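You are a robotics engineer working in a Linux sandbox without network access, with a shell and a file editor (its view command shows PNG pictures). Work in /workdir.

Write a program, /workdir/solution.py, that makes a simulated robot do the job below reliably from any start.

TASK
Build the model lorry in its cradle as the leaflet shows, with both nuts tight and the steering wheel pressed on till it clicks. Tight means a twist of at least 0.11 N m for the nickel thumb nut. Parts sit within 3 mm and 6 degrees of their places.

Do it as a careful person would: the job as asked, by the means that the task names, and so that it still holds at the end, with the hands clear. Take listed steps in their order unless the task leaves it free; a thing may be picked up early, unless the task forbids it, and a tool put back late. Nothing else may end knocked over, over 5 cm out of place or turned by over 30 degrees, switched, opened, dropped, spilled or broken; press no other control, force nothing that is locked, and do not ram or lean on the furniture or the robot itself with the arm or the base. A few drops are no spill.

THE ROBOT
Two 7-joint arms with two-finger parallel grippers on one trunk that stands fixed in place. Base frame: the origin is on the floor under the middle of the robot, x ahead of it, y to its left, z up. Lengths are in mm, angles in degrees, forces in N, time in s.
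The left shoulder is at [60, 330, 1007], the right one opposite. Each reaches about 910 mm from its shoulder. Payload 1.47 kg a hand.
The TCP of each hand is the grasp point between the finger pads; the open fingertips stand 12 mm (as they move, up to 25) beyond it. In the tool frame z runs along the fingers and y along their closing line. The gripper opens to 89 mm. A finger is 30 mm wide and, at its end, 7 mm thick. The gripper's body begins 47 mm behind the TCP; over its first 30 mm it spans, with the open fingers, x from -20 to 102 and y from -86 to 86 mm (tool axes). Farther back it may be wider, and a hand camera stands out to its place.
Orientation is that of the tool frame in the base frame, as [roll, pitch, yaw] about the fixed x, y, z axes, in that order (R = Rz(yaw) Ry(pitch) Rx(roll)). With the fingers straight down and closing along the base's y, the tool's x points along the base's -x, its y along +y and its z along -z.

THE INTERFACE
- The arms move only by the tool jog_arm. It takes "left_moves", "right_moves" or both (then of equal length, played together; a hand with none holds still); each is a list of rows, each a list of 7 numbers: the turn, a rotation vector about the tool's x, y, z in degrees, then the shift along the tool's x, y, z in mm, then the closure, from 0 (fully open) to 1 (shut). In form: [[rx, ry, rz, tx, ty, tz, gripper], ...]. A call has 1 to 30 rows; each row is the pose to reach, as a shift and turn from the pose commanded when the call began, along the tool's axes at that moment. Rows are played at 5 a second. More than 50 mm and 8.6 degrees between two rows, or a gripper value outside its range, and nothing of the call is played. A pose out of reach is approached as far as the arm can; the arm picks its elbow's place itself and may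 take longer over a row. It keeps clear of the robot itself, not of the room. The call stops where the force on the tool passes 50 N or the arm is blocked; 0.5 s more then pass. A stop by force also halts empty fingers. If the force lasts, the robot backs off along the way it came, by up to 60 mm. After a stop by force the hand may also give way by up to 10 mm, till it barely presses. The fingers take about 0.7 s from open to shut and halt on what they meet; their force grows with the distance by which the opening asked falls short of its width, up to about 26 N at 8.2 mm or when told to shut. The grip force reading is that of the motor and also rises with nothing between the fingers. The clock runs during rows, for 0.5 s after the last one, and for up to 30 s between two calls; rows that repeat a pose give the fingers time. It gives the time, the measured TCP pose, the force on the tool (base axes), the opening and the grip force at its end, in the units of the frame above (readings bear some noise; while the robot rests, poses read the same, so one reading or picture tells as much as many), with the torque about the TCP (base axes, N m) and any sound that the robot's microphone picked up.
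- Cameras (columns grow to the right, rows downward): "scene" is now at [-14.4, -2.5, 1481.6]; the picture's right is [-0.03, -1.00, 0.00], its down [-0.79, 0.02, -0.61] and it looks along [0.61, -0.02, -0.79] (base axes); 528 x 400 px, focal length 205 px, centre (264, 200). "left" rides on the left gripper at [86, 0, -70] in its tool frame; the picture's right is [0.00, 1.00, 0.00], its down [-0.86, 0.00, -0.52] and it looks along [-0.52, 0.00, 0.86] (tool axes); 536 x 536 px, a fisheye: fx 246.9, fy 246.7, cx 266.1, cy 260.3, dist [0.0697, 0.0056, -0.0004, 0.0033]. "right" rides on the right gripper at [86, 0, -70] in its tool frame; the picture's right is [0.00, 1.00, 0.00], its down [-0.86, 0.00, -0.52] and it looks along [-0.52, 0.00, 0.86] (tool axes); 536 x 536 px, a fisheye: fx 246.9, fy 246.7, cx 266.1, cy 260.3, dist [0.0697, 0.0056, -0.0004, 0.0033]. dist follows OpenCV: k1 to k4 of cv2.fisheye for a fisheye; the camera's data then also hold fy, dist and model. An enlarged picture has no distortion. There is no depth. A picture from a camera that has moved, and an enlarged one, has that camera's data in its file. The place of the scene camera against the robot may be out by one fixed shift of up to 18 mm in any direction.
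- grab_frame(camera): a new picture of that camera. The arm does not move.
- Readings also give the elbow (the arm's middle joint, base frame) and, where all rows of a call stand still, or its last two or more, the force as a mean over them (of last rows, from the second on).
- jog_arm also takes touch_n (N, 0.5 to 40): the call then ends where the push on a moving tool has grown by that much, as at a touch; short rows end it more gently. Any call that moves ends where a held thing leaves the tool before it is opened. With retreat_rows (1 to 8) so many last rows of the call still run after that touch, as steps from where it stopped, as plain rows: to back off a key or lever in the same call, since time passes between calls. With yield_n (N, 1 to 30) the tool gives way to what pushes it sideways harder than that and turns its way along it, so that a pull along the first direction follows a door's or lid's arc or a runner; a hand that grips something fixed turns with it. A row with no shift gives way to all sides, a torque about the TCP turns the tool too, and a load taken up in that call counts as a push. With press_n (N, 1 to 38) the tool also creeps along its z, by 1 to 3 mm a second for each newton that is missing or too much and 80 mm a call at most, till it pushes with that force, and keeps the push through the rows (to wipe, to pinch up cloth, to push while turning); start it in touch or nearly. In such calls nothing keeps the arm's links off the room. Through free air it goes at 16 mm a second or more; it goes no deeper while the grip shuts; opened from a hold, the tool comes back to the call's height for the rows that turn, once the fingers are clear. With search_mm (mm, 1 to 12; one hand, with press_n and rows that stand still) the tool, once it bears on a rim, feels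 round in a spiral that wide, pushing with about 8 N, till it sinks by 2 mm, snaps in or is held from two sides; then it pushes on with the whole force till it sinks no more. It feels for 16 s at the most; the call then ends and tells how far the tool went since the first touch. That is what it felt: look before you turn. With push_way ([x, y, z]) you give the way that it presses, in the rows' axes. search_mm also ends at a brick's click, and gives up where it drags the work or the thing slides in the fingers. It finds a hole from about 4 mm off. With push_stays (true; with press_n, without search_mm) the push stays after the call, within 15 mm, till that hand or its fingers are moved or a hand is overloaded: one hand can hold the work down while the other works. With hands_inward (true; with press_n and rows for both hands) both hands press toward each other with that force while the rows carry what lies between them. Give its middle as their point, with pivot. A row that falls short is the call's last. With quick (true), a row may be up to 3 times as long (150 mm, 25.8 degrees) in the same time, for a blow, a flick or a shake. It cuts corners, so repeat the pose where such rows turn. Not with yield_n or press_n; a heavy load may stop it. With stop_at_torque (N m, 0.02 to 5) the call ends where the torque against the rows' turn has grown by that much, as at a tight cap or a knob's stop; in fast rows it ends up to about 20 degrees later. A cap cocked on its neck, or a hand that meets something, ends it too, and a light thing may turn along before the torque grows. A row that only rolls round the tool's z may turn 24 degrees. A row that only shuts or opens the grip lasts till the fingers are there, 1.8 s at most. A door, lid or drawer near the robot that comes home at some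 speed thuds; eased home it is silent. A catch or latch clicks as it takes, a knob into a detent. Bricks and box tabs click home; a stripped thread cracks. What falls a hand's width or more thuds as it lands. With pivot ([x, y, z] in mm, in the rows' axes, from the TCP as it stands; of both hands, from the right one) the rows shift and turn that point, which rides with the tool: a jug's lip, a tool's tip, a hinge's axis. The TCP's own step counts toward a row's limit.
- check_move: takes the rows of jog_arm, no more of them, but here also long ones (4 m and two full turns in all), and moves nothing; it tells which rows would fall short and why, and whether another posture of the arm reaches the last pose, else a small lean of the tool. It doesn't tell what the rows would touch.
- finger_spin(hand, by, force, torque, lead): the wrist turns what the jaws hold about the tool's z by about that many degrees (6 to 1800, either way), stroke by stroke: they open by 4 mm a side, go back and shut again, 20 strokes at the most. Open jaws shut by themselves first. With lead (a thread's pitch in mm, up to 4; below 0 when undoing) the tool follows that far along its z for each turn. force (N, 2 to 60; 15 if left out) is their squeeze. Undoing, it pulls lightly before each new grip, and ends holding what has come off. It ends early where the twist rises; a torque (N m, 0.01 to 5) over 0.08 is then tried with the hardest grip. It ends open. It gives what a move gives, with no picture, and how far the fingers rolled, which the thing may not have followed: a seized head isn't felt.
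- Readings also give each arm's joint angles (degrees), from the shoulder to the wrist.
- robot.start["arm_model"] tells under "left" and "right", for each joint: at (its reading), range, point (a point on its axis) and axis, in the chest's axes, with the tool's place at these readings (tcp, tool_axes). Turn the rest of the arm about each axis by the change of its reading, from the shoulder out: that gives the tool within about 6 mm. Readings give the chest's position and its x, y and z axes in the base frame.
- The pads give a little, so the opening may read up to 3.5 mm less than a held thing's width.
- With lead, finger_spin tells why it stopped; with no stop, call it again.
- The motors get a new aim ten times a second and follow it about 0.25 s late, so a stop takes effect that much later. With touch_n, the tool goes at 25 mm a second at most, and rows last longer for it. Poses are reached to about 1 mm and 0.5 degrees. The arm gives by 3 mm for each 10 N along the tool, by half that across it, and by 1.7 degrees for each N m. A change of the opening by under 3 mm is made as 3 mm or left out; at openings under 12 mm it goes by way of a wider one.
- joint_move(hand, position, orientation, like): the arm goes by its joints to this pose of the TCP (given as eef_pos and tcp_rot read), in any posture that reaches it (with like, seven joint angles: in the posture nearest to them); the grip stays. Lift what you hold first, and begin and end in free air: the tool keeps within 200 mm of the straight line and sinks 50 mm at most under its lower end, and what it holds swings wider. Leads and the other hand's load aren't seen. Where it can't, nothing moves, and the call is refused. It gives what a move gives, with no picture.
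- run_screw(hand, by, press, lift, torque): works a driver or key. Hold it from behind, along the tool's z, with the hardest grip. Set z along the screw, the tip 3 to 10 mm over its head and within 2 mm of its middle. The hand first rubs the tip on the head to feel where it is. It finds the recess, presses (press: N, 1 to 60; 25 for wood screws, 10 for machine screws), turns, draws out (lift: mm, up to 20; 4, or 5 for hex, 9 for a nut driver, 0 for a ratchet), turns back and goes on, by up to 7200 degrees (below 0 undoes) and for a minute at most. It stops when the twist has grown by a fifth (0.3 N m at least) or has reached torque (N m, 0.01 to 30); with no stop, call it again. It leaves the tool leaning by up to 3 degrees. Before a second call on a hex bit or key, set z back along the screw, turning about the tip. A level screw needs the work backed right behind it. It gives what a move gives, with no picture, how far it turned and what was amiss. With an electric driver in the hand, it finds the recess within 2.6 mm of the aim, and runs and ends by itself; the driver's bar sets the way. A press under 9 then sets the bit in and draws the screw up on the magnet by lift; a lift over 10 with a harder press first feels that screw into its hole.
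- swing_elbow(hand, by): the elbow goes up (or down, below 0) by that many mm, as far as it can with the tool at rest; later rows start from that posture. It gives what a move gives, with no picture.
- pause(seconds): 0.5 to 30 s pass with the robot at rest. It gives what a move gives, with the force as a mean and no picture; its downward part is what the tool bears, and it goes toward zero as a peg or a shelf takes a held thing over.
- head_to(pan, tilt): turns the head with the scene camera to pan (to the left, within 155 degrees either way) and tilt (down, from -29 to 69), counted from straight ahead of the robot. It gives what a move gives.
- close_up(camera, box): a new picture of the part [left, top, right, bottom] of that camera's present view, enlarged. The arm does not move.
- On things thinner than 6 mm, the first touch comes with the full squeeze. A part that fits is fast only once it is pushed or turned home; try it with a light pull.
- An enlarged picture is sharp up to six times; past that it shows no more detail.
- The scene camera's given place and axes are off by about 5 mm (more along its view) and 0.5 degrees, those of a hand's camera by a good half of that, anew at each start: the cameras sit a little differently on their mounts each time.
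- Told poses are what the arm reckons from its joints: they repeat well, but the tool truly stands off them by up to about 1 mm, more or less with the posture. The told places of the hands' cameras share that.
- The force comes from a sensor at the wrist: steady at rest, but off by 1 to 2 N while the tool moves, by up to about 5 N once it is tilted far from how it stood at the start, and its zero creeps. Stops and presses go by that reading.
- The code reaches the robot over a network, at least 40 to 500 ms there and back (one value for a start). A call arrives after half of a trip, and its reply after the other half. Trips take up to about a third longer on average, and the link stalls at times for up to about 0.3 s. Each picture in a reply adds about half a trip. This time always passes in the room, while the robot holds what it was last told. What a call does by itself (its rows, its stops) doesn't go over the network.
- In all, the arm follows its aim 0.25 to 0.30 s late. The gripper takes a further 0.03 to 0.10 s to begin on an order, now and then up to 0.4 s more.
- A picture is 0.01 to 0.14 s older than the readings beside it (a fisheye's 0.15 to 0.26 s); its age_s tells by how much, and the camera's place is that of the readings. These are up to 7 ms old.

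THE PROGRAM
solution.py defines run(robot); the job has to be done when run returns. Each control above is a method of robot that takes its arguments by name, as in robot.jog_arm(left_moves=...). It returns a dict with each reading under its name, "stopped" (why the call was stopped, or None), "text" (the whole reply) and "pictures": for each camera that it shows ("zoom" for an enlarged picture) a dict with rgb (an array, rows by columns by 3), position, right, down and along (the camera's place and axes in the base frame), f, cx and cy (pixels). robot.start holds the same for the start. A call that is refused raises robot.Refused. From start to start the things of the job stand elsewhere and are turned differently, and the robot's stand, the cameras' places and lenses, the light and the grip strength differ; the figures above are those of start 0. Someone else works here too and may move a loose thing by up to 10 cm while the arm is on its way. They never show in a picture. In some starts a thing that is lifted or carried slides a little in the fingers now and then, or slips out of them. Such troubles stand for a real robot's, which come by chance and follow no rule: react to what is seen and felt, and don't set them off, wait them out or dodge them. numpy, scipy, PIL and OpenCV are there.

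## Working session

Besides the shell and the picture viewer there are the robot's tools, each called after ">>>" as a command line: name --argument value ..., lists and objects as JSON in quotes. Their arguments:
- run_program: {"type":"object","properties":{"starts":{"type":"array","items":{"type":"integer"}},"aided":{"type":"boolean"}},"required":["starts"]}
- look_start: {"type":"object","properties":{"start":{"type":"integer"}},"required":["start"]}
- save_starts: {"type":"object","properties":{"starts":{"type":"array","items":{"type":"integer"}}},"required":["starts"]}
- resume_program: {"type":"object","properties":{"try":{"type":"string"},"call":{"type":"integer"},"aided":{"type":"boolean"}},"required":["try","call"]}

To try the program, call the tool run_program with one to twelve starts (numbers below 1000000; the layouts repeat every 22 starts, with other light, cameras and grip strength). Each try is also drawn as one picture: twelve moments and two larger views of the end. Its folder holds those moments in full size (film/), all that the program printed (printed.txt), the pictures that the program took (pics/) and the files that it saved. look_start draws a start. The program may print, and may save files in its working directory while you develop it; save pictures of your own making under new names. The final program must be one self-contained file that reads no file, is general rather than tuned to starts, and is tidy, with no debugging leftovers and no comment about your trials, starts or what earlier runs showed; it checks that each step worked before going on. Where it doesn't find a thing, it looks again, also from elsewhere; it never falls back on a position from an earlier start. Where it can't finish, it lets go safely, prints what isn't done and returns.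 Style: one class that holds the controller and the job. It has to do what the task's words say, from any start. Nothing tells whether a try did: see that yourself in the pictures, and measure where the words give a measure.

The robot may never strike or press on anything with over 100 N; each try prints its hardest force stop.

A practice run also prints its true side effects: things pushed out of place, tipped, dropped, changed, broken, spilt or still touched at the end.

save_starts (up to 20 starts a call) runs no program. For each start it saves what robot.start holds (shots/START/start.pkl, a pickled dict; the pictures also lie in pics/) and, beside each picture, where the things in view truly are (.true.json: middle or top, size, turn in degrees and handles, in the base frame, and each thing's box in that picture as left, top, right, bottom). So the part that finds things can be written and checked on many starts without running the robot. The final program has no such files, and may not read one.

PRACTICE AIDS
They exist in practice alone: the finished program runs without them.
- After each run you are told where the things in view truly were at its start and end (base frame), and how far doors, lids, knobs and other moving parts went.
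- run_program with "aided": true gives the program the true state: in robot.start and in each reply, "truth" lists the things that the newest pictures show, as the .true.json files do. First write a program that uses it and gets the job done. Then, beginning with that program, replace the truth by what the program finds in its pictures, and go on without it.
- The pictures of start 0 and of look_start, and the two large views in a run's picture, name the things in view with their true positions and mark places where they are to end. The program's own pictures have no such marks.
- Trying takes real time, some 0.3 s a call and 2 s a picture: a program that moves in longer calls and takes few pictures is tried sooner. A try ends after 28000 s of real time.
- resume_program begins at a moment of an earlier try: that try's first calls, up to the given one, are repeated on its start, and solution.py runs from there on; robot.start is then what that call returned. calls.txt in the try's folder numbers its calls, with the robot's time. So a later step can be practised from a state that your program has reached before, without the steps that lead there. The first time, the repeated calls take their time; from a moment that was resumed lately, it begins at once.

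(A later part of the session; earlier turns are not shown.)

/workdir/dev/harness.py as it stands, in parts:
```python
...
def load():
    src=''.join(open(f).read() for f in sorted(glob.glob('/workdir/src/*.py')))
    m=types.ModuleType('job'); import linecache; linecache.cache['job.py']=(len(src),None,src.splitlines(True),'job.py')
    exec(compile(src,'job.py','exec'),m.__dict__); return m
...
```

>>> run_program --starts '[204,211,212,213,214,215,216,217,218,219,220,221]' --aided true

```text
start 204: the program ran to its end; ended at 1066 s after 601 calls; force stops 0; side effects: none; picture: runs/063_start204/film.png
truly, at the start (base frame, mm): wheel set middle [490.0, 214.0, 759.0], turned 95.0 degrees; wheel set middle [577.0, 287.0, 759.0], turned -13.0 degrees; wheel set middle [502.0, 43.0, 759.0], turned -49.0 degrees; lorry chassis middle [703.0, 88.0, 768.0], turned -56.0 degrees; brass radiator middle [594.0, 176.0, 757.0], turned -72.0 degrees; teal bonnet middle [540.0, -169.0, 755.0], turned -50.0 degrees; red seat middle [665.0, 282.0, 753.0], turned 41.0 degrees; cream cab middle [734.0, 245.0, 769.0], turned 155.0 degrees; teal cab roof middle [827.0, 262.0, 747.0], turned -23.0 degrees; load bed middle [532.0, -324.0, 753.0], turned -138.0 degrees; side board middle [631.0, -206.0, 758.0], turned -96.0 degrees; side board middle [667.0, -209.0, 758.0], turned -96.0 degrees; end board middle [703.0, -213.0, 758.0], turned -96.0 degrees; end board middle [739.0, -217.0, 758.0], turned -96.0 degrees; steering wheel middle [718.0, -98.0, 744.0], turned 37.0 degrees; nickel thumb nut middle [809.0, -69.0, 745.0], turned -119.0 degrees
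truly, at the end (base frame, mm): wheel set middle [633.0, -30.0, 769.0], turned 90.0 degrees; wheel set middle [633.0, 64.0, 769.0], turned -90.0 degrees; wheel set middle [633.0, -73.0, 769.0], turned 90.0 degrees; lorry chassis middle [634.0, -5.0, 789.0], turned -90.0 degrees; brass radiator middle [634.0, 90.0, 802.0], turned -90.0 degrees; teal bonnet middle [634.0, 66.0, 800.0], turned -89.0 degrees; red seat middle [634.0, 15.0, 798.0], turned -90.0 degrees; cream cab middle [634.0, 26.0, 808.0], turned 91.0 degrees; teal cab roof middle [634.0, 26.0, 838.0], turned -89.0 degrees; load bed middle [634.0, -52.0, 798.0], turned -89.0 degrees; side board middle [660.0, -52.0, 809.0], turned 91.0 degrees; side board middle [608.0, -53.0, 809.0], turned 91.0 degrees; end board middle [633.0, -1.0, 809.0], turned 1.0 degrees; end board middle [635.0, -105.0, 809.0], turned -179.0 degrees; steering wheel middle [634.0, 33.0, 812.0], turned 144.0 degrees; nickel thumb nut middle [634.0, -79.0, 800.0], turned -160.0 degrees
Setback: the wheel set is not where it was.
The lorry is built.

start 211: the program ran to its end; ended at 969 s after 549 calls; force stops 0; side effects: none; picture: runs/063_start211/film.png
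truly, at the start (base frame, mm): wheel set middle [488.0, -102.0, 759.0], turned 1.0 degrees; wheel set middle [272.0, -120.0, 759.0], turned -88.0 degrees; wheel set middle [529.0, -337.0, 759.0], turned -165.0 degrees; lorry chassis middle [288.0, -378.0, 767.0], turned 68.0 degrees; brass radiator middle [430.0, -187.0, 757.0], turned -33.0 degrees; teal bonnet middle [363.0, -88.0, 755.0], turned -106.0 degrees; red seat middle [488.0, -191.0, 753.0], turned -30.0 degrees; cream cab middle [622.0, -71.0, 769.0], turned -8.0 degrees; teal cab roof middle [305.0, -198.0, 747.0], turned 41.0 degrees; load bed middle [343.0, -564.0, 753.0], turned 77.0 degrees; side board middle [434.0, -574.0, 758.0], turned -93.0 degrees; side board middle [470.0, -576.0, 758.0], turned -93.0 degrees; end board middle [506.0, -579.0, 758.0], turned -93.0 degrees; end board middle [542.0, -581.0, 758.0], turned -93.0 degrees; steering wheel middle [553.0, -212.0, 744.0], turned -7.0 degrees; nickel thumb nut middle [597.0, -589.0, 745.0], turned -18.0 degrees
truly, at the end (base frame, mm): wheel set middle [433.0, -287.0, 769.0], turned 90.0 degrees; wheel set middle [433.0, -381.0, 769.0], turned -90.0 degrees; wheel set middle [433.0, -424.0, 769.0], turned -90.0 degrees; lorry chassis middle [434.0, -355.0, 789.0], turned -90.0 degrees; brass radiator middle [434.0, -259.0, 802.0], turned -90.0 degrees; teal bonnet middle [434.0, -285.0, 800.0], turned 91.0 degrees; red seat middle [434.0, -336.0, 798.0], turned -90.0 degrees; cream cab middle [434.0, -324.0, 808.0], turned -89.0 degrees; teal cab roof middle [435.0, -324.0, 838.0], turned 90.0 degrees; load bed middle [434.0, -403.0, 798.0], turned -90.0 degrees; side board middle [408.0, -403.0, 809.0], turned -90.0 degrees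; side board middle [461.0, -403.0, 809.0], turned -90.0 degrees; end board middle [435.0, -455.0, 809.0], turned 0.0 degrees; end board middle [434.0, -351.0, 809.0], turned 180.0 degrees; steering wheel middle [434.0, -317.0, 812.0], turned 113.0 degrees; nickel thumb nut middle [434.0, -377.0, 800.0], turned -18.0 degrees
The lorry is built.

start 212: the program ran to its end; ended at 1521 s after 861 calls; force stops 0; side effects: none; picture: runs/063_start212/film.png
truly, at the start (base frame, mm): wheel set middle [309.0, -120.0, 759.0], turned -96.0 degrees; wheel set middle [439.0, -184.0, 759.0], turned 119.0 degrees; wheel set middle [270.0, -208.0, 759.0], turned -83.0 degrees; lorry chassis middle [320.0, -363.0, 767.0], turned -87.0 degrees; brass radiator middle [595.0, -185.0, 757.0], turned 94.0 degrees; teal bonnet middle [534.0, -266.0, 755.0], turned 153.0 degrees; red seat middle [363.0, -194.0, 753.0], turned 54.0 degrees; cream cab middle [392.0, -71.0, 769.0], turned 7.0 degrees; teal cab roof middle [533.0, -373.0, 747.0], turned -42.0 degrees; load bed middle [345.0, -618.0, 753.0], turned 103.0 degrees; side board middle [451.0, -572.0, 758.0], turned -69.0 degrees; side board middle [485.0, -559.0, 758.0], turned -69.0 degrees; end board middle [518.0, -546.0, 758.0], turned -69.0 degrees; end board middle [552.0, -533.0, 758.0], turned -69.0 degrees; steering wheel middle [562.0, -59.0, 744.0], turned -176.0 degrees; nickel thumb nut middle [333.0, -500.0, 745.0], turned 101.0 degrees
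truly, at the end (base frame, mm): wheel set middle [433.0, -287.0, 769.0], turned -90.0 degrees; wheel set middle [433.0, -381.0, 769.0], turned 90.0 degrees; wheel set middle [433.0, -424.0, 769.0], turned -90.0 degrees; lorry chassis middle [434.0, -355.0, 789.0], turned -90.0 degrees; brass radiator middle [434.0, -260.0, 802.0], turned 90.0 degrees; teal bonnet middle [434.0, -285.0, 800.0], turned 90.0 degrees; red seat middle [434.0, -336.0, 798.0], turned -90.0 degrees; cream cab middle [433.0, -325.0, 808.0], turned 90.0 degrees; teal cab roof middle [433.0, -325.0, 838.0], turned -90.0 degrees; load bed middle [434.0, -403.0, 798.0], turned 90.0 degrees; side board middle [460.0, -402.0, 809.0], turned -90.0 degrees; side board middle [408.0, -402.0, 809.0], turned -90.0 degrees; end board middle [434.0, -455.0, 809.0], turned 0.0 degrees; end board middle [434.0, -351.0, 809.0], turned 0.0 degrees; steering wheel middle [434.0, -317.0, 812.0], turned -11.0 degrees; nickel thumb nut middle [434.0, -377.0, 800.0], turned 57.0 degrees
The lorry is built.

start 213: the program ran to its end; ended at 1109 s after 538 calls; force stops 0; side effects: none; picture: runs/063_start213/film.png
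truly, at the start (base frame, mm): wheel set middle [360.0, 145.0, 759.0], turned -16.0 degrees; wheel set middle [291.0, 273.0, 759.0], turned 95.0 degrees; wheel set middle [370.0, -102.0, 759.0], turned 22.0 degrees; lorry chassis middle [280.0, 3.0, 767.0], turned -83.0 degrees; brass radiator middle [528.0, 190.0, 757.0], turned -17.0 degrees; teal bonnet middle [456.0, 267.0, 755.0], turned 176.0 degrees; red seat middle [531.0, 251.0, 753.0], turned 162.0 degrees; cream cab middle [479.0, 171.0, 769.0], turned -174.0 degrees; teal cab roof middle [544.0, -72.0, 747.0], turned 5.0 degrees; load bed middle [318.0, -227.0, 753.0], turned 15.0 degrees; side board middle [416.0, -225.0, 758.0], turned -88.0 degrees; side board middle [452.0, -224.0, 758.0], turned -88.0 degrees; end board middle [488.0, -222.0, 758.0], turned -88.0 degrees; end board middle [524.0, -221.0, 758.0], turned -88.0 degrees; steering wheel middle [566.0, 96.0, 744.0], turned -61.0 degrees; nickel thumb nut middle [614.0, -277.0, 745.0], turned 58.0 degrees
truly, at the end (base frame, mm): wheel set middle [433.0, 63.0, 769.0], turned -90.0 degrees; wheel set middle [432.0, -31.0, 769.0], turned 90.0 degrees; wheel set middle [432.0, -74.0, 769.0], turned 90.0 degrees; lorry chassis middle [433.0, -6.0, 789.0], turned -90.0 degrees; brass radiator middle [433.0, 89.0, 802.0], turned 89.0 degrees; teal bonnet middle [433.0, 64.0, 800.0], turned 90.0 degrees; red seat middle [433.0, 14.0, 798.0], turned -90.0 degrees; cream cab middle [433.0, 25.0, 808.0], turned 90.0 degrees; teal cab roof middle [433.0, 25.0, 838.0], turned -90.0 degrees; load bed middle [432.0, -53.0, 798.0], turned 90.0 degrees; side board middle [406.0, -53.0, 809.0], turned -90.0 degrees; side board middle [458.0, -54.0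, 809.0], turned 90.0 degrees; end board middle [432.0, -1.0, 809.0], turned 180.0 degrees; end board middle [432.0, -105.0, 809.0], turned 0.0 degrees; steering wheel middle [433.0, 32.0, 812.0], turned 120.0 degrees; nickel thumb nut middle [432.0, -80.0, 800.0], turned -62.0 degrees
The lorry is built.

start 214: the program ran to its end; ended at 1466 s after 740 calls; force stops 0; side effects: none; picture: runs/063_start214/film.png
truly, at the start (base frame, mm): wheel set middle [342.0, 120.0, 759.0], turned -104.0 degrees; wheel set middle [341.0, 265.0, 759.0], turned 133.0 degrees; wheel set middle [567.0, 290.0, 759.0], turned 1.0 degrees; lorry chassis middle [563.0, -43.0, 767.0], turned -47.0 degrees; brass radiator middle [415.0, 18.0, 757.0], turned -122.0 degrees; teal bonnet middle [666.0, 184.0, 755.0], turned 168.0 degrees; red seat middle [442.0, 131.0, 753.0], turned 121.0 degrees; cream cab middle [541.0, 434.0, 769.0], turned -118.0 degrees; teal cab roof middle [413.0, 230.0, 747.0], turned -88.0 degrees; load bed middle [709.0, -196.0, 753.0], turned -38.0 degrees; side board middle [795.0, -101.0, 758.0], turned -17.0 degrees; side board middle [806.0, -66.0, 758.0], turned -17.0 degrees; end board middle [817.0, -32.0, 758.0], turned -17.0 degrees; end board middle [828.0, 2.0, 758.0], turned -17.0 degrees; steering wheel middle [503.0, 230.0, 744.0], turned 77.0 degrees; nickel thumb nut middle [590.0, -196.0, 745.0], turned -156.0 degrees
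truly, at the end (base frame, mm): wheel set middle [545.0, 138.0, 769.0], turned 135.0 degrees; wheel set middle [611.0, 71.0, 769.0], turned 134.0 degrees; wheel set middle [641.0, 40.0, 769.0], turned -45.0 degrees; lorry chassis middle [592.0, 89.0, 789.0], turned -46.0 degrees; brass radiator middle [526.0, 157.0, 802.0], turned -46.0 degrees; teal bonnet middle [544.0, 139.0, 800.0], turned 134.0 degrees; red seat middle [579.0, 103.0, 798.0], turned -46.0 degrees; cream cab middle [571.0, 110.0, 808.0], turned 134.0 degrees; teal cab roof middle [571.0, 109.0, 838.0], turned 134.0 degrees; load bed middle [626.0, 55.0, 798.0], turned 135.0 degrees; side board middle [608.0, 36.0, 809.0], turned -45.0 degrees; side board middle [644.0, 73.0, 809.0], turned -45.0 degrees; end board middle [589.0, 91.0, 809.0], turned 45.0 degrees; end board middle [663.0, 18.0, 809.0], turned 45.0 degrees; steering wheel middle [566.0, 116.0, 812.0], turned 151.0 degrees; nickel thumb nut middle [608.0, 73.0, 800.0], turned -50.0 degrees
Setback: the roof is not where it was.
The lorry is built.

start 215: the program ran to its end; ended at 1128 s after 561 calls; force stops 0; side effects: none; picture: runs/063_start215/film.png
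truly, at the start (base frame, mm): wheel set middle [531.0, 126.0, 759.0], turned 31.0 degrees; wheel set middle [307.0, 15.0, 759.0], turned -149.0 degrees; wheel set middle [348.0, -96.0, 759.0], turned 46.0 degrees; lorry chassis middle [501.0, -163.0, 767.0], turned -77.0 degrees; brass radiator middle [539.0, 189.0, 757.0], turned 47.0 degrees; teal bonnet middle [531.0, 296.0, 755.0], turned -111.0 degrees; red seat middle [469.0, 168.0, 753.0], turned 29.0 degrees; cream cab middle [393.0, 46.0, 769.0], turned -21.0 degrees; teal cab roof middle [715.0, 5.0, 747.0], turned 174.0 degrees; load bed middle [766.0, -400.0, 753.0], turned -110.0 degrees; side board middle [774.0, -203.0, 758.0], turned -40.0 degrees; side board middle [797.0, -175.0, 758.0], turned -40.0 degrees; end board middle [820.0, -147.0, 758.0], turned -40.0 degrees; end board middle [843.0, -120.0, 758.0], turned -40.0 degrees; steering wheel middle [633.0, 105.0, 744.0], turned 72.0 degrees; nickel thumb nut middle [697.0, -325.0, 745.0], turned -148.0 degrees
truly, at the end (base frame, mm): wheel set middle [611.0, -70.0, 769.0], turned 135.0 degrees; wheel set middle [641.0, -101.0, 769.0], turned 135.0 degrees; wheel set middle [545.0, -4.0, 769.0], turned 135.0 degrees; lorry chassis middle [594.0, -52.0, 789.0], turned -45.0 degrees; brass radiator middle [527.0, 16.0, 802.0], turned 135.0 degrees; teal bonnet middle [545.0, -2.0, 800.0], turned 134.0 degrees; red seat middle [581.0, -38.0, 798.0], turned -45.0 degrees; cream cab middle [573.0, -30.0, 808.0], turned 135.0 degrees; teal cab roof middle [573.0, -30.0, 838.0], turned 135.0 degrees; load bed middle [627.0, -86.0, 798.0], turned 136.0 degrees; side board middle [646.0, -67.0, 809.0], turned -44.0 degrees; side board middle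 [609.0, -104.0, 809.0], turned -44.0 degrees; end board middle [665.0, -122.0, 809.0], turned 46.0 degrees; end board middle [590.0, -49.0, 809.0], turned -134.0 degrees; steering wheel middle [567.0, -25.0, 812.0], turned -62.0 degrees; nickel thumb nut middle [609.0, -67.0, 800.0], turned 44.0 degrees
The lorry is built.

start 216: the program ran to its end; ended at 1266 s after 649 calls; force stops 0; side effects: none; picture: runs/063_start216/film.png
truly, at the start (base frame, mm): wheel set middle [417.0, -114.0, 759.0], turned -75.0 degrees; wheel set middle [282.0, -48.0, 759.0], turned -95.0 degrees; wheel set middle [276.0, -125.0, 759.0], turned -84.0 degrees; lorry chassis middle [308.0, -352.0, 767.0], turned 133.0 degrees; brass radiator middle [344.0, -176.0, 757.0], turned 5.0 degrees; teal bonnet middle [550.0, -277.0, 755.0], turned -108.0 degrees; red seat middle [302.0, -205.0, 753.0], turned -159.0 degrees; cream cab middle [555.0, -103.0, 769.0], turned -8.0 degrees; teal cab roof middle [439.0, -34.0, 747.0], turned 114.0 degrees; load bed middle [320.0, -552.0, 753.0], turned 17.0 degrees; side board middle [458.0, -524.0, 758.0], turned -91.0 degrees; side board middle [494.0, -524.0, 758.0], turned -91.0 degrees; end board middle [530.0, -525.0, 758.0], turned -91.0 degrees; end board middle [566.0, -525.0, 758.0], turned -91.0 degrees; steering wheel middle [567.0, -408.0, 744.0], turned 100.0 degrees; nickel thumb nut middle [377.0, -652.0, 745.0], turned -174.0 degrees
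truly, at the end (base frame, mm): wheel set middle [433.0, -236.0, 769.0], turned -90.0 degrees; wheel set middle [433.0, -330.0, 769.0], turned -90.0 degrees; wheel set middle [433.0, -373.0, 769.0], turned -90.0 degrees; lorry chassis middle [433.0, -304.0, 789.0], turned -90.0 degrees; brass radiator middle [434.0, -208.0, 802.0], turned -91.0 degrees; teal bonnet middle [434.0, -233.0, 800.0], turned 89.0 degrees; red seat middle [434.0, -285.0, 798.0], turned -90.0 degrees; cream cab middle [434.0, -273.0, 808.0], turned -91.0 degrees; teal cab roof middle [435.0, -273.0, 838.0], turned 89.0 degrees; load bed middle [434.0, -351.0, 798.0], turned 90.0 degrees; side board middle [408.0, -351.0, 809.0], turned -90.0 degrees; side board middle [460.0, -351.0, 809.0], turned -90.0 degrees; end board middle [434.0, -299.0, 809.0], turned 180.0 degrees; end board middle [433.0, -404.0, 809.0], turned 0.0 degrees; steering wheel middle [434.0, -266.0, 812.0], turned 172.0 degrees; nickel thumb nut middle [433.0, -378.0, 800.0], turned 153.0 degrees
Setback: the nut slipped out of the fingers.
Setback: the nut slipped out of the fingers.
Setback: the fingers missed the nut.
The lorry is built.

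start 217: the program ran to its end; ended at 1076 s after 561 calls; force stops 0; side effects: none; picture: runs/063_start217/film.png
truly, at the start (base frame, mm): wheel set middle [284.0, 177.0, 759.0], turned -52.0 degrees; wheel set middle [328.0, 116.0, 759.0], turned -42.0 degrees; wheel set middle [432.0, 327.0, 759.0], turned 1.0 degrees; lorry chassis middle [479.0, 45.0, 767.0], turned 134.0 degrees; brass radiator middle [484.0, 163.0, 757.0], turned -148.0 degrees; teal bonnet middle [433.0, 193.0, 755.0], turned 44.0 degrees; red seat middle [474.0, 227.0, 753.0], turned -50.0 degrees; cream cab middle [655.0, 163.0, 769.0], turned -83.0 degrees; teal cab roof middle [581.0, 252.0, 747.0], turned -131.0 degrees; load bed middle [665.0, -201.0, 753.0], turned -78.0 degrees; side board middle [730.0, -69.0, 758.0], turned -66.0 degrees; side board middle [763.0, -54.0, 758.0], turned -66.0 degrees; end board middle [796.0, -40.0, 758.0], turned -66.0 degrees; end board middle [829.0, -25.0, 758.0], turned -66.0 degrees; steering wheel middle [692.0, 112.0, 744.0], turned -104.0 degrees; nickel thumb nut middle [558.0, -113.0, 745.0], turned -155.0 degrees
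truly, at the end (base frame, mm): wheel set middle [610.0, 71.0, 769.0], turned -45.0 degrees; wheel set middle [543.0, 137.0, 769.0], turned -45.0 degrees; wheel set middle [640.0, 40.0, 769.0], turned -45.0 degrees; lorry chassis middle [591.0, 89.0, 789.0], turned -45.0 degrees; brass radiator middle [524.0, 156.0, 802.0], turned 135.0 degrees; teal bonnet middle [542.0, 138.0, 800.0], turned -45.0 degrees; red seat middle [577.0, 102.0, 798.0], turned -45.0 degrees; cream cab middle [570.0, 110.0, 808.0], turned 135.0 degrees; teal cab roof middle [570.0, 110.0, 838.0], turned -45.0 degrees; load bed middle [625.0, 55.0, 798.0], turned 136.0 degrees; side board middle [644.0, 73.0, 809.0], turned -44.0 degrees; side board middle [607.0, 35.0, 809.0], turned -44.0 degrees; end board middle [587.0, 91.0, 809.0], turned -134.0 degrees; end board middle [663.0, 18.0, 809.0], turned -134.0 degrees; steering wheel middle [564.0, 116.0, 812.0], turned 136.0 degrees; nickel thumb nut middle [607.0, 73.0, 800.0], turned -155.0 degrees
The lorry is built.

start 218: the program ran to its end; ended at 1350 s after 688 calls; force stops 0; side effects: none; picture: runs/063_start218/film.png
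truly, at the start (base frame, mm): wheel set middle [399.0, 263.0, 759.0], turned -141.0 degrees; wheel set middle [467.0, 115.0, 759.0], turned -81.0 degrees; wheel set middle [644.0, -81.0, 759.0], turned 28.0 degrees; lorry chassis middle [392.0, -51.0, 767.0], turned -108.0 degrees; brass radiator middle [589.0, 143.0, 757.0], turned -85.0 degrees; teal bonnet middle [659.0, 128.0, 755.0], turned -167.0 degrees; red seat middle [596.0, 273.0, 753.0], turned 82.0 degrees; cream cab middle [504.0, 228.0, 769.0], turned -135.0 degrees; teal cab roof middle [833.0, 180.0, 747.0], turned -101.0 degrees; load bed middle [392.0, -232.0, 753.0], turned -90.0 degrees; side board middle [527.0, -230.0, 758.0], turned -99.0 degrees; side board middle [562.0, -236.0, 758.0], turned -99.0 degrees; end board middle [598.0, -242.0, 758.0], turned -99.0 degrees; end board middle [634.0, -247.0, 758.0], turned -99.0 degrees; steering wheel middle [566.0, 180.0, 744.0], turned -142.0 degrees; nickel thumb nut middle [629.0, 63.0, 745.0], turned -87.0 degrees
truly, at the end (base frame, mm): wheel set middle [533.0, 62.0, 769.0], turned -90.0 degrees; wheel set middle [532.0, -32.0, 769.0], turned -90.0 degrees; wheel set middle [532.0, -75.0, 769.0], turned -90.0 degrees; lorry chassis middle [533.0, -6.0, 789.0], turned -90.0 degrees; brass radiator middle [534.0, 89.0, 802.0], turned 90.0 degrees; teal bonnet middle [534.0, 64.0, 800.0], turned 90.0 degrees; red seat middle [534.0, 13.0, 798.0], turned -90.0 degrees; cream cab middle [534.0, 23.0, 808.0], turned 90.0 degrees; teal cab roof middle [534.0, 23.0, 838.0], turned -90.0 degrees; load bed middle [533.0, -54.0, 798.0], turned -89.0 degrees; side board middle [559.0, -54.0, 809.0], turned 90.0 degrees; side board middle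 [507.0, -54.0, 809.0], turned -89.0 degrees; end board middle [533.0, -106.0, 809.0], turned 1.0 degrees; end board middle [533.0, -2.0, 809.0], turned -179.0 degrees; steering wheel middle [533.0, 32.0, 812.0], turned 0.0 degrees; nickel thumb nut middle [533.0, -80.0, 800.0], turned 17.0 degrees
Setback: the wheel set slipped out of the fingers.
Setback: the side board slipped out of the fingers.
The lorry is built.

start 219: the program ran to its end; ended at 1077 s after 576 calls; force stops 0; side effects: none; picture: runs/063_start219/film.png
truly, at the start (base frame, mm): wheel set middle [467.0, 309.0, 759.0], turned -32.0 degrees; wheel set middle [396.0, 222.0, 759.0], turned -25.0 degrees; wheel set middle [419.0, 84.0, 759.0], turned -161.0 degrees; lorry chassis middle [520.0, -50.0, 767.0], turned 132.0 degrees; brass radiator middle [470.0, 382.0, 757.0], turned -54.0 degrees; teal bonnet middle [442.0, 162.0, 755.0], turned -137.0 degrees; red seat middle [594.0, -16.0, 753.0], turned 21.0 degrees; cream cab middle [287.0, 192.0, 769.0], turned -114.0 degrees; teal cab roof middle [535.0, 262.0, 747.0], turned -70.0 degrees; load bed middle [739.0, -204.0, 753.0], turned 142.0 degrees; side board middle [754.0, -63.0, 758.0], turned -25.0 degrees; side board middle [769.0, -30.0, 758.0], turned -25.0 degrees; end board middle [784.0, 2.0, 758.0], turned -25.0 degrees; end board middle [799.0, 35.0, 758.0], turned -25.0 degrees; steering wheel middle [634.0, 209.0, 744.0], turned -141.0 degrees; nickel thumb nut middle [694.0, 178.0, 745.0], turned -29.0 degrees
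truly, at the end (base frame, mm): wheel set middle [641.0, 41.0, 769.0], turned -45.0 degrees; wheel set middle [610.0, 71.0, 769.0], turned -45.0 degrees; wheel set middle [545.0, 138.0, 769.0], turned 135.0 degrees; lorry chassis middle [593.0, 90.0, 789.0], turned -45.0 degrees; brass radiator middle [526.0, 157.0, 802.0], turned -45.0 degrees; teal bonnet middle [543.0, 139.0, 800.0], turned -45.0 degrees; red seat middle [579.0, 103.0, 798.0], turned -45.0 degrees; cream cab middle [571.0, 112.0, 808.0], turned 135.0 degrees; teal cab roof middle [571.0, 113.0, 838.0], turned 135.0 degrees; load bed middle [626.0, 56.0, 798.0], turned -44.0 degrees; side board middle [608.0, 38.0, 809.0], turned -44.0 degrees; side board middle [644.0, 75.0, 809.0], turned -44.0 degrees; end board middle [589.0, 92.0, 809.0], turned 46.0 degrees; end board middle [664.0, 20.0, 809.0], turned 46.0 degrees; steering wheel middle [566.0, 117.0, 812.0], turned -111.0 degrees; nickel thumb nut middle [645.0, 37.0, 800.0], turned 149.0 degrees
The lorry is built.

start 220: the program ran to its end; ended at 1512 s after 704 calls; force stops 0; side effects: none; picture: runs/063_start220/film.png
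truly, at the start (base frame, mm): wheel set middle [429.0, 122.0, 759.0], turned 57.0 degrees; wheel set middle [366.0, 59.0, 759.0], turned 141.0 degrees; wheel set middle [553.0, 76.0, 759.0], turned -100.0 degrees; lorry chassis middle [489.0, -164.0, 767.0], turned -44.0 degrees; brass radiator middle [451.0, 38.0, 757.0], turned -124.0 degrees; teal bonnet middle [666.0, 65.0, 755.0], turned 174.0 degrees; red seat middle [702.0, 3.0, 753.0], turned 9.0 degrees; cream cab middle [475.0, 194.0, 769.0], turned -91.0 degrees; teal cab roof middle [517.0, 278.0, 747.0], turned 141.0 degrees; load bed middle [820.0, -315.0, 753.0], turned -156.0 degrees; side board middle [715.0, -249.0, 758.0], turned -46.0 degrees; side board middle [741.0, -224.0, 758.0], turned -46.0 degrees; end board middle [767.0, -200.0, 758.0], turned -46.0 degrees; end board middle [793.0, -175.0, 758.0], turned -46.0 degrees; steering wheel middle [510.0, -78.0, 744.0], turned -94.0 degrees; nickel thumb nut middle [676.0, -284.0, 745.0], turned -112.0 degrees
truly, at the end (base frame, mm): wheel set middle [611.0, -70.0, 769.0], turned -45.0 degrees; wheel set middle [545.0, -3.0, 769.0], turned 135.0 degrees; wheel set middle [641.0, -101.0, 769.0], turned -45.0 degrees; lorry chassis middle [593.0, -51.0, 789.0], turned -45.0 degrees; brass radiator middle [527.0, 16.0, 802.0], turned 134.0 degrees; teal bonnet middle [544.0, -2.0, 800.0], turned -45.0 degrees; red seat middle [580.0, -38.0, 798.0], turned -45.0 degrees; cream cab middle [572.0, -29.0, 808.0], turned 135.0 degrees; teal cab roof middle [573.0, -29.0, 838.0], turned 135.0 degrees; load bed middle [627.0, -86.0, 798.0], turned 136.0 degrees; side board middle [609.0, -104.0, 809.0], turned -44.0 degrees; side board middle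 [646.0, -67.0, 809.0], turned -44.0 degrees; end board middle [665.0, -122.0, 809.0], turned 46.0 degrees; end board middle [590.0, -49.0, 809.0], turned -135.0 degrees; steering wheel middle [567.0, -24.0, 812.0], turned -18.0 degrees; nickel thumb nut middle [609.0, -67.0, 800.0], turned 67.0 degrees
Setback: the side board slipped out of the fingers.
Setback: the side board slipped out of the fingers.
The lorry is built.

start 221: the program ran to its end; ended at 1291 s after 606 calls; force stops 0; side effects: none; picture: runs/063_start221/film.png
truly, at the start (base frame, mm): wheel set middle [319.0, 221.0, 759.0], turned -47.0 degrees; wheel set middle [335.0, 139.0, 759.0], turned -34.0 degrees; wheel set middle [405.0, 61.0, 759.0], turned -55.0 degrees; lorry chassis middle [562.0, -24.0, 767.0], turned -50.0 degrees; brass radiator middle [417.0, 144.0, 757.0], turned -136.0 degrees; teal bonnet middle [560.0, 374.0, 755.0], turned -154.0 degrees; red seat middle [408.0, 219.0, 753.0], turned 164.0 degrees; cream cab middle [454.0, 309.0, 769.0], turned 21.0 degrees; teal cab roof middle [611.0, 248.0, 747.0], turned -80.0 degrees; load bed middle [668.0, -194.0, 753.0], turned 12.0 degrees; side board middle [747.0, -129.0, 758.0], turned -41.0 degrees; side board middle [771.0, -102.0, 758.0], turned -41.0 degrees; end board middle [794.0, -75.0, 758.0], turned -41.0 degrees; end board middle [818.0, -48.0, 758.0], turned -41.0 degrees; steering wheel middle [443.0, 190.0, 744.0], turned -53.0 degrees; nickel thumb nut middle [526.0, 232.0, 745.0], turned -142.0 degrees
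truly, at the end (base frame, mm): wheel set middle [611.0, 71.0, 769.0], turned -45.0 degrees; wheel set middle [544.0, 137.0, 769.0], turned -45.0 degrees; wheel set middle [641.0, 40.0, 769.0], turned -45.0 degrees; lorry chassis middle [592.0, 88.0, 789.0], turned -45.0 degrees; brass radiator middle [525.0, 156.0, 802.0], turned 135.0 degrees; teal bonnet middle [543.0, 138.0, 800.0], turned 135.0 degrees; red seat middle [579.0, 102.0, 798.0], turned -45.0 degrees; cream cab middle [572.0, 109.0, 808.0], turned -45.0 degrees; teal cab roof middle [572.0, 109.0, 838.0], turned -45.0 degrees; load bed middle [627.0, 54.0, 798.0], turned 135.0 degrees; side board middle [608.0, 36.0, 809.0], turned -45.0 degrees; side board middle [645.0, 72.0, 809.0], turned -45.0 degrees; end board middle [590.0, 91.0, 809.0], turned -135.0 degrees; end board middle [664.0, 17.0, 809.0], turned 45.0 degrees; steering wheel middle [566.0, 115.0, 812.0], turned -36.0 degrees; nickel thumb nut middle [645.0, 36.0, 800.0], turned 158.0 degrees
Setback: the chassis slipped out of the fingers.
The lorry is built.
```

```bash
cd /workdir; ls shots/1000 shots/1000/pics; python3 - <<'E'
import json
d=json.load(open('/workdir/shots/1000/pics/000_scene.true.json'))
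print(type(d), d.keys() if isinstance(d,dict) else len(d))
for t in (d if isinstance(d,list) else d.get('things',[]))[:20]: print(t)
E
sed -n 1,66p dev/harness.py
```

```text
shots/1000:
pics
start.pkl

shots/1000/pics:
000_left.json
000_left.png
000_left.true.json
000_right.json
000_right.png
000_right.true.json
000_scene.json
000_scene.png
000_scene.true.json
<class 'dict'> dict_keys(['time_s', 'things'])
{'name': 'wheel set', 'centre': [310.0, -19.0, 759.0], 'size': [38.0, 74.0, 38.0], 'yaw': -130.0, 'tilt': 0, 'foot_top_z': [740.0, 778.0], 'box': [179, 247, 198, 277]}
{'name': 'wheel set', 'centre': [322.0, -94.0, 759.0], 'size': [38.0, 74.0, 38.0], 'yaw': -85.0, 'tilt': 0, 'foot_top_z': [740.0, 778.0], 'box': [198, 231, 223, 258]}
{'name': 'wheel set', 'centre': [302.0, -236.0, 759.0], 'size': [38.0, 74.0, 38.0], 'yaw': -90.0, 'tilt': 0, 'foot_top_z': [740.0, 778.0], 'box': [243, 211, 266, 237]}
{'name': 'lorry chassis', 'centre': [287.0, -381.0, 767.0], 'size': [202.0, 44.0, 54.0], 'yaw': -109.0, 'tilt': 0, 'foot_top_z': [740.0, 794.0], 'box': [263, 196, 300, 219]}
{'name': 'brass radiator', 'centre': [522.0, -74.0, 757.0], 'size': [10.0, 36.0, 35.0], 'yaw': -143.0, 'tilt': 0, 'foot_top_z': [740.0, 775.0], 'box': [169, 194, 180, 208]}
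{'name': 'teal bonnet', 'centre': [467.0, -145.0, 755.0], 'size': [38.0, 32.0, 31.0], 'yaw': 57.0, 'tilt': 0, 'foot_top_z': [740.0, 771.0], 'box': [195, 196, 209, 209]}
{'name': 'red seat', 'centre': [424.0, -42.0, 753.0], 'size': [12.0, 32.0, 27.0], 'yaw': 87.0, 'tilt': 0, 'foot_top_z': [740.0, 767.0], 'box': [174, 224, 184, 236]}
{'name': 'cream cab', 'centre': [562.0, -380.0, 769.0], 'size': [40.0, 48.0, 58.0], 'yaw': -178.0, 'tilt': 0, 'foot_top_z': [740.0, 798.0], 'box': [238, 137, 256, 160]}
{'name': 'teal cab roof', 'centre': [537.0, -258.0, 747.0], 'size': [44.0, 52.0, 14.0], 'yaw': 89.0, 'tilt': 0, 'foot_top_z': [740.0, 754.0], 'box': [213, 165, 231, 181]}
{'name': 'load bed', 'centre': [295.0, -659.0, 753.0], 'size': [110.0, 58.0, 26.0], 'yaw': 166.0, 'tilt': 0, 'foot_top_z': [740.0, 766.0], 'box': [340, 148, 354, 169]}
{'name': 'side board', 'centre': [445.0, -576.0, 758.0], 'size': [94.0, 2.0, 28.0], 'yaw': -78.0, 'tilt': 0, 'foot_top_z': [744.0, 772.0], 'box': [301, 138, 318, 157]}
{'name': 'side board', 'centre': [480.0, -569.0, 758.0], 'size': [94.0, 2.0, 28.0], 'yaw': -78.0, 'tilt': 0, 'foot_top_z': [744.0, 772.0], 'box': [293, 133, 310, 152]}
{'name': 'end board', 'centre': [515.0, -561.0, 758.0], 'size': [42.0, 2.0, 28.0], 'yaw': -78.0, 'tilt': 0, 'foot_top_z': [744.0, 772.0], 'box': [290, 132, 298, 143]}
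{'name': 'end board', 'centre': [551.0, -554.0, 758.0], 'size': [42.0, 2.0, 28.0], 'yaw': -78.0, 'tilt': 0, 'foot_top_z': [744.0, 772.0], 'box': [283, 128, 291, 139]}
{'name': 'steering wheel', 'centre': [250.0, -98.0, 744.0], 'size': [19.0, 19.0, 9.0], 'yaw': -47.0, 'tilt': 0, 'foot_top_z': [740.0, 749.0], 'box': [221, 261, 228, 268]}
{'name': 'nickel thumb nut', 'centre': [570.0, -317.0, 745.0], 'size': [20.0, 20.0, 10.0], 'yaw': -18.0, 'tilt': 0, 'foot_top_z': [740.0, 750.0]}
import os,sys,glob,types,time,pickle,numpy as np
sys.path.insert(0,'/workdir/dev')
np.set_printoptions(suppress=True,linewidth=250,precision=2)
def load():
    src=''.join(open(f).read() for f in sorted(glob.glob('/workdir/src/*.py')))
    m=types.ModuleType('job'); import linecache; linecache.cache['job.py']=(len(src),None,src.splitlines(True),'job.py')
    exec(compile(src,'job.py','exec'),m.__dict__); return m
class Spy:
    b=None
    def __init__(s,r):
        s.r=r; s.start=r.start; s.Refused=r.Refused; s.out=open('log.txt','w',buffering=1); s.n=0; s.t0=time.time()
    def truth(s): return getattr(s,'__dict__').get('last',{}).get('truth')
    def log(s,*a): print(*a,file=s.out)
    def __getattr__(s,name):
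        def f(**k):
            t=time.time(); s.n+=1
            try: r=getattr(s.r,name)(**k)
            except Exception as e: s.log(s.n,name,'REFUSED',e); raise
            h=k.get('hand') or k.get('camera') or ('left' if 'left_moves' in k else 'right' if 'right_moves' in k else getattr(s,'h','right')); s.h=h; s.last=r
            opt={a:b for a,b in k.items() if 'moves' not in a and a not in('hand','camera','position','orientation','like')}
            if h+'_eef_pos' in r:
                extra={a:b for a,b in r.items() if not a.startswith(('left_','right_','chest','head','stopped in')) and 'joints allow' not in a and a not in('t','text','stopped','pictures','truth')}
                s.log(s.n,'%.0f/%.0f'%(time.time()-s.t0,r['t']),name[:5],h[0],len(k.get(h+'_moves',[])),opt or '',r[h+'_eef_pos'],r[h+'_tcp_rot'],'w',r[h+'_gripper_width'],'F',r[h+'_force'],np.round(r[h+'_joint angles']).astype(int).tolist(),(r['stopped'] or '')[:70],extra or '')
            if getattr(s,'b',None) is not None and s.b.held is not None and r.get('pictures') and r.get('truth'):
                Ti=np.linalg.inv(s.b.tool(h)); c=[(Ti@np.r_[t['centre'],1],t) for t in r['truth'] if s.b.held.kind.name in t['name'] and 'centre' in t]
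                if c: p,t=min(c,key=lambda x:np.linalg.norm(x[0])); s.log('   truth in hand',p[:3],'tilt',t.get('tilt'))
            elif name=='check_move': s.log(s.n,'check',r['text'][:200])
            if 'left the tool' in (r.get('stopped') or '') and os.path.exists('/workdir/dev/ABORT'): print('SLIP',s.b.held and s.b.held.kind.name,s.n); s.r.pause(seconds=1); raise RuntimeError('slip')
            return r
        return f
def hooks(J,spy):
    import cv2,os
    J.LOG=spy.log; os.makedirs('dbg',exist_ok=True)
    def SHOW(tag,view,items,*info,screens=()):
        ims=[]
        for v in view if isinstance(view,list) else [view]:
            im=v.rgb.copy()
            for sh,T in items:
                for u in J.visible_edges(sh,T,v,screens,500).pixels: cv2.circle(im,tuple(np.round(u*8).astype(int)),6,(255,0,255),-1,cv2.LINE_AA,3)
            ims.append(cv2.resize(im,(536,536)))
        im=np.hstack(ims)
        cv2.putText(im,f'{spy.n} {tag}',(4,18),0,.6,(255,255,0),1,cv2.LINE_AA)
        cv2.imwrite(f'dbg/{spy.n:03d}_{tag.replace(" ","_")}.jpg',im[...,::-1]); spy.log('  ',tag,*[np.round(x,2).tolist() if tag[:6]=='search' else np.round(x,2) for x in info])
        if tag[:5] not in('lorry','locat'): pickle.dump((slim(view),[T for _,T in items]),open(f'dbg/{spy.n:03d}_{tag.replace(" ","_")}.pkl','wb'))
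    J.SHOW=SHOW
    def KEEP(name,x):
        if name=='locate': save(J,(x[0],[slim(v) for v in x[1]],*x[2:],spy.truth()),'dbg/%03d_case.pkl'%spy.n)
        else: pickle.dump(x,open(name+'.pkl','wb'))
    J.KEEP=KEEP
def slim(v): return types.SimpleNamespace(**{**{k:x for k,x in vars(v).items() if k not in('evidence','depth')},'mask':None})
def named(J):
    d={k:v for k,v in vars(J).items() if k.isupper() and isinstance(v,types.SimpleNamespace)}
    for i,st in enumerate(J.LEAFLET):
        d['step%d'%i]=st
        for j,x in enumerate(st.seats): d['seat%d_%d'%(i,j)]=x
    return d
def save(J,obj,f):
    ids={id(v):k for k,v in named(J).items()}
    class P(pickle.Pickler):
        def persistent_id(s,o): return ids.get(id(o))
    P(open(f,'wb')).dump(obj)
def restore(J,f):
    d=named(J)
    class U(pickle.Unpickler):
        def persistent_load(s,k): return d[k]
    return U(open(f,'rb')).load()
```

View /workdir/runs/063_start219/film.png

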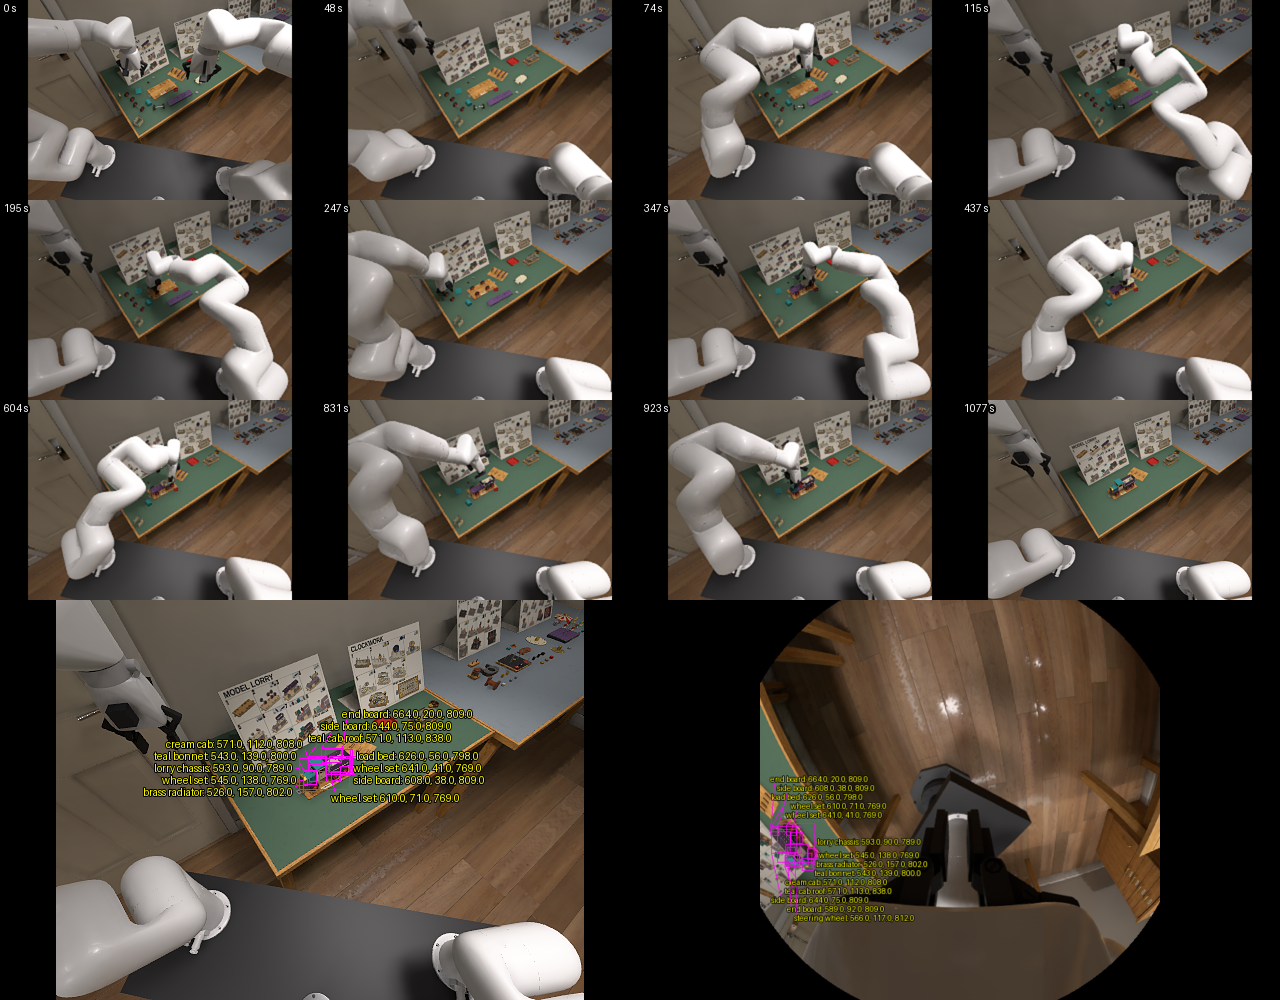

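```bash
cd /workdir && ls runs/063_start219/pics | tail -5; ls runs/063_start219/film | tail -8; tail -5 runs/063_start219/printed.txt | cut -c1-300; tail -3 runs/063_start219/calls.txt | cut -c1-300; sed -n 80,140p dev/harness.py
```

```text
616_zoom.png
619_zoom.json
619_zoom.png
625_zoom.json
625_zoom.png
04_195s.png
05_247s.png
06_347s.png
07_437s.png
08_604s.png
09_831s.png
10_923s.png
11_1077s.png
The lorry is built.
574 1072.3 s jog_arm
575 1073.4 s jog_arm
576 1077.0 s jog_arm
            (key,rows),=k.items(); hand=key[:-6]
            if 'left' not in st: st['left']=int(rng.choice([rng.integers(0,3),rng.integers(3,24)],p=[.25,.75])) if rng.random()<p(b.held) else 10**6
            n=st['left']; st['left']-=len(rows)
            if n<len(rows):
                w=b.width(hand); rows=[list(r) for r in rows[:min(n+2,29)]]; rows+=[list(rows[-1])]
                for r in rows[n:]: r[6]=max(1-max(w+9,14)/89,0)
                call(name,**{key:rows}); r=call(name,**{key:[[0]*6+[k[key][0][6]]]*2}); th=b.held; st['left']=10**6
                spy.log('INJECT',th.kind.name,'height',J.moved(b.tool(hand)@J.inverse(th.grip),th.kind.shape.corners)[:,2].min().round()-740,'w',b.width(hand))
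                if b.width(hand)<w-1 or b.width(hand)<0.5: return {**r,'stopped':'the held thing left the tool'}
                return {**r,'stopped':None} if len(rows)>=len(k[key]) else {**r,'stopped':'injected stop'}
        return call(name,**k)
    b.call=wrapped
def main(robot,run=None,call=0,then=None,drop=0):
    import traceback
    J=load(); spy=Spy(robot); hooks(J,spy); extra=None
    if run:
        st,extra=restore(J,min(glob.glob('/workdir/runs/%s*/state_%03d.pkl'%(run,call)),key=len))
        b=J.LorryBuilder.__new__(J.LorryBuilder); vars(b).update(st); b.robot=spy; spy.n=call
        upgrade(J,b)
    else: b=J.LorryBuilder(spy)
    def CHECK(loc={}):
        save(J,({k:v for k,v in vars(b).items() if k!='robot' and not callable(v)},{k:v for k,v in loc.items() if k in('step','plan','seat')}),'state_%03d.pkl'%spy.n)
    J.CHECK=CHECK; spy.b=b; log=J.LOG; row=[0,0]
    def LOG(*a):
        log(*a)
        if a[0]=='SETBACK':
            if not isinstance(a[1],J.Setback): log(traceback.format_exc()); print('EXC inside',repr(a[1])[:200])
            n=sum(t.done for t in b.things); row[:]=[row[0]+1 if n==row[1] else 1,n]
            if row[0]>7: raise RuntimeError('stuck')
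    J.LOG=LOG
    class Fresh:
        def __contains__(s,i): return not any(i==id(t) for t in located)
    located=[]; fresh=Fresh(); loc=J.locate
    J.locate=lambda *a: (located.append(loc(*a)),located[-1])[1]
    if drop: inject(J,b,spy,lambda th:drop if th.score!=th.score or id(th) in fresh else drop/5,int.from_bytes(os.urandom(4),"little"))
    try: then(J,b,types.SimpleNamespace(**extra)) if then else b.run()
    except Exception as e: spy.log(traceback.format_exc()); print('EXC',repr(e)[:200])
```

View /workdir/start0/pics/000_left.png

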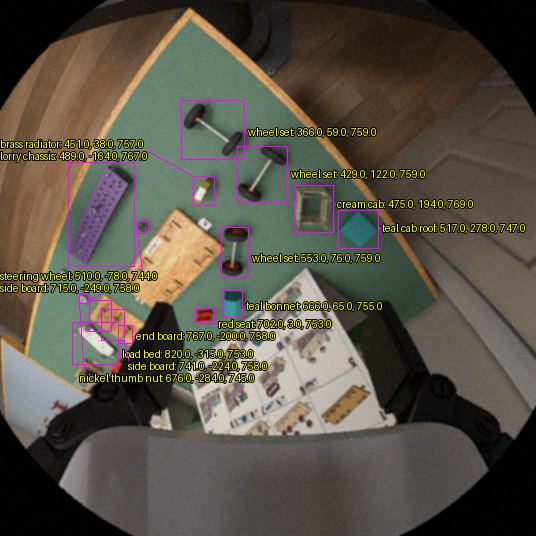

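```bash
cd /workdir && ls start0 start0/pics; for s in 211 216 219; do echo == $s; grep -h "^cal \|^mount\|^hover\|^down\|sits\|^plan\|lorry" runs/063_start$s/log.txt | awk '/^plan/{p=$2" "$3; next} /^hover/{print p, $0; next} /^down/{print; next} /sits/{if($0!=l)print; l=$0;next} /^cal|^mount/{print}' | cut -c1-120 | sed 's/  */ /g' | (head -4; cat | grep -A2 "^chassis\|^cab\|^roof"); done
```

```text
start0:
pics

start0/pics:
000_left.json
000_left.png
000_right.json
000_right.png
000_scene.json
000_scene.png
== 211
mount shift right [-0.07 0.08 0.21]
cal right [ -1.59 2.37 -1.52 0.03 -0.22 0.28 431.93 -354.97 90.03] 740.1233436912421 rms [0.13 0.09 0.2
mount shift left [-0.17 0.31 -0.46]
cal left [ 0.38 -2.32 -2.41 0.48 0.09 0.23 431. -355.57 89.89] 740.1233436912421 rms [0.16 0.1 0.44
== 216
mount shift right [-0.03 0.03 0.07]
cal right [ -1.39 -1.54 0.77 0.04 0.21 0.06 433.87 -305.3 89.87] 739.7612977571073 rms [0.13 0.14 0.3
mount shift left [-0.03 0.03 -0.31]
cal left [ -0.05 -0.38 3.74 0.07 0.06 -0.2 433.08 -305.02 89.96] 739.7612977571073 rms [0.08 0.12 0.36
== 219
mount shift left [-0.05 -0.02 -0.2 ]
cal left [ 2.83 0.81 9.03 0.11 -0.09 0.13 590.77 89. 134.92] 739.3404628316858 rms [0.04 0.04 0.4 ]
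mount shift right [-0.02 -0.03 0.15]
cal right [ 1.04 2.27 -3.77 -0.02 -0.13 -0.3 591.08 88.72 135.05] 738.633678582838 rms [0.24 0.09 0.36]
```

```bash
cd /workdir && for s in 211 216 219 212 218; do echo == $s; grep -h "^hover\|^down\|sits\|^plan\|^error" runs/063_start$s/log.txt | awk '/^plan/{p=$2; next} {if($0!=l && (p=="chassis"||p=="cab"||p=="roof"))print p, $0; l=$0}' | cut -c1-110 | sed 's/  */ /g' ; done > /tmp/x.txt; grep -v error /tmp/x.txt
```

```text
== 211
chassis hover [-0.48 -0.48] [-0.03 -0.3 0.23]
chassis down -0.0 [-0.02 0.08 0.26]
chassis sits [ 0.06 -0.14 -0.38] [-0.14 0.15 -0.2 ] aside 0.2 rise -0.1
cab hover [-0.18 -0.54] [ 0.19 0.16 -0.15]
cab down 0.1 [-0.12 0.44 0.35]
cab sits [ 0.58 -0.2 -0.58] [-0.16 -0.04 0.65] aside 0.6 rise -0.5
roof hover [-0.77 -0.44] [ 0.1 -0.11 0.19]
roof down 0.4 [-0.03 0.24 0.66]
roof sits [ 0.08 -1.28 1.07] [-1.53 -0.76 -0.47] aside 1.1 rise 2.0
roof sits [ 0.52 -0.44 -0.07] [-0.35 0.34 0.83] aside 0.7 rise 0.2
== 216
chassis hover [-0.16 0.1 ] [0.17 0.17 0.09]
chassis down 0.0 [0.36 0.4 0.33]
chassis sits [ 0.15 -0.8 -0.38] [-0.09 -0.05 0. ] aside 0.8 rise -0.2
cab hover [0.13 0.53] [ 0.21 0.2 -0.05]
cab down 0.4 [-0.03 -0.23 0.66]
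cab sits [ 0.14 -0.51 -0. ] [-0.24 0.04 0.35] aside 0.4 rise 0.1
roof hover [-0.51 -0.11] [ 0.21 0.02 -0.05]
roof down 0.9 [ 2.11 -0.19 1.21]
roof sits [ 0.3 -0.42 -0.17] [-0.19 -0.02 -0.53] aside 0.5 rise -0.1
== 219
chassis hover [-0.33 -0.15] [ 0.09 -0.2 0.19]
chassis down -0.8 [-0.07 0.35 -0.46]
chassis sits [ 0.56 -0.47 -0.09] [ 0.09 -0.19 -0.16] aside 0.8 rise 0.3
cab hover [-0.12 -0.18] [-0.21 -0.2 -0.24]
cab down 0.5 [0.02 0.48 0.83]
cab sits [ 0.64 -0.13 0.35] [0.18 0.19 0.16] aside 0.8 rise 0.5
roof hover [-0.7 -0.52] [ 0.05 -0.22 0.04]
roof down 0.4 [0.9 0.32 0.74]
roof sits [ 0.97 -1.13 -0.51] [0.25 0.07 0.65] aside 1.5 rise -0.4
== 212
chassis hover [ 0.04 -0.58] [-0.01 0.11 -0.09]
chassis down 3.4 [ 0.16 -1.92 3.65]
chassis hover [0.81 0.64] [0.21 0.11 0.01]
chassis down 0.3 [0.39 0.86 0.62]
chassis sits [0.05 0.34 0.22] [ 0.21 -0.21 -0.26] aside 0.1 rise 0.7
cab hover [-0.34 -0.2 ] [-0.12 -0.1 -0.06]
cab down -0.0 [0.44 0.2 0.29]
cab sits [ 0.08 0.04 -0.18] [ 0.2 -0.32 0.07] aside 0.2 rise 0.0
roof hover [-0.05 0.04] [ 0.4 -0.07 0.13]
roof down 0.6 [0.45 0.16 0.88]
roof sits [-0.28 0.8 -0.43] [-0.48 -0.04 0.26] aside 0.9 rise -0.2
== 218
chassis hover [ 0.2 -0.26] [ 0.03 0.2 -0.07]
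chassis down -0.2 [-0.4 0.16 0.06]
chassis sits [ 0.09 -0. -0.38] [-0.02 0.24 0.19] aside 0.2 rise 0.0
cab hover [0.54 0.14] [ 0.09 -0. 0.06]
cab down 0.1 [-0.04 -0.74 0.38]
cab sits [-0.18 -0.21 -0.73] [0.12 0.1 0.21] aside 0.3 rise -0.6
roof hover [0.28 0.03] [-0.19 0.22 -0.1 ]
roof down 0.6 [-0.18 -1.03 0.9 ]
roof sits [ 0.19 1.09 -0.42] [ 0.17 0.39 -0.24] aside 1.1 rise -0.2
```

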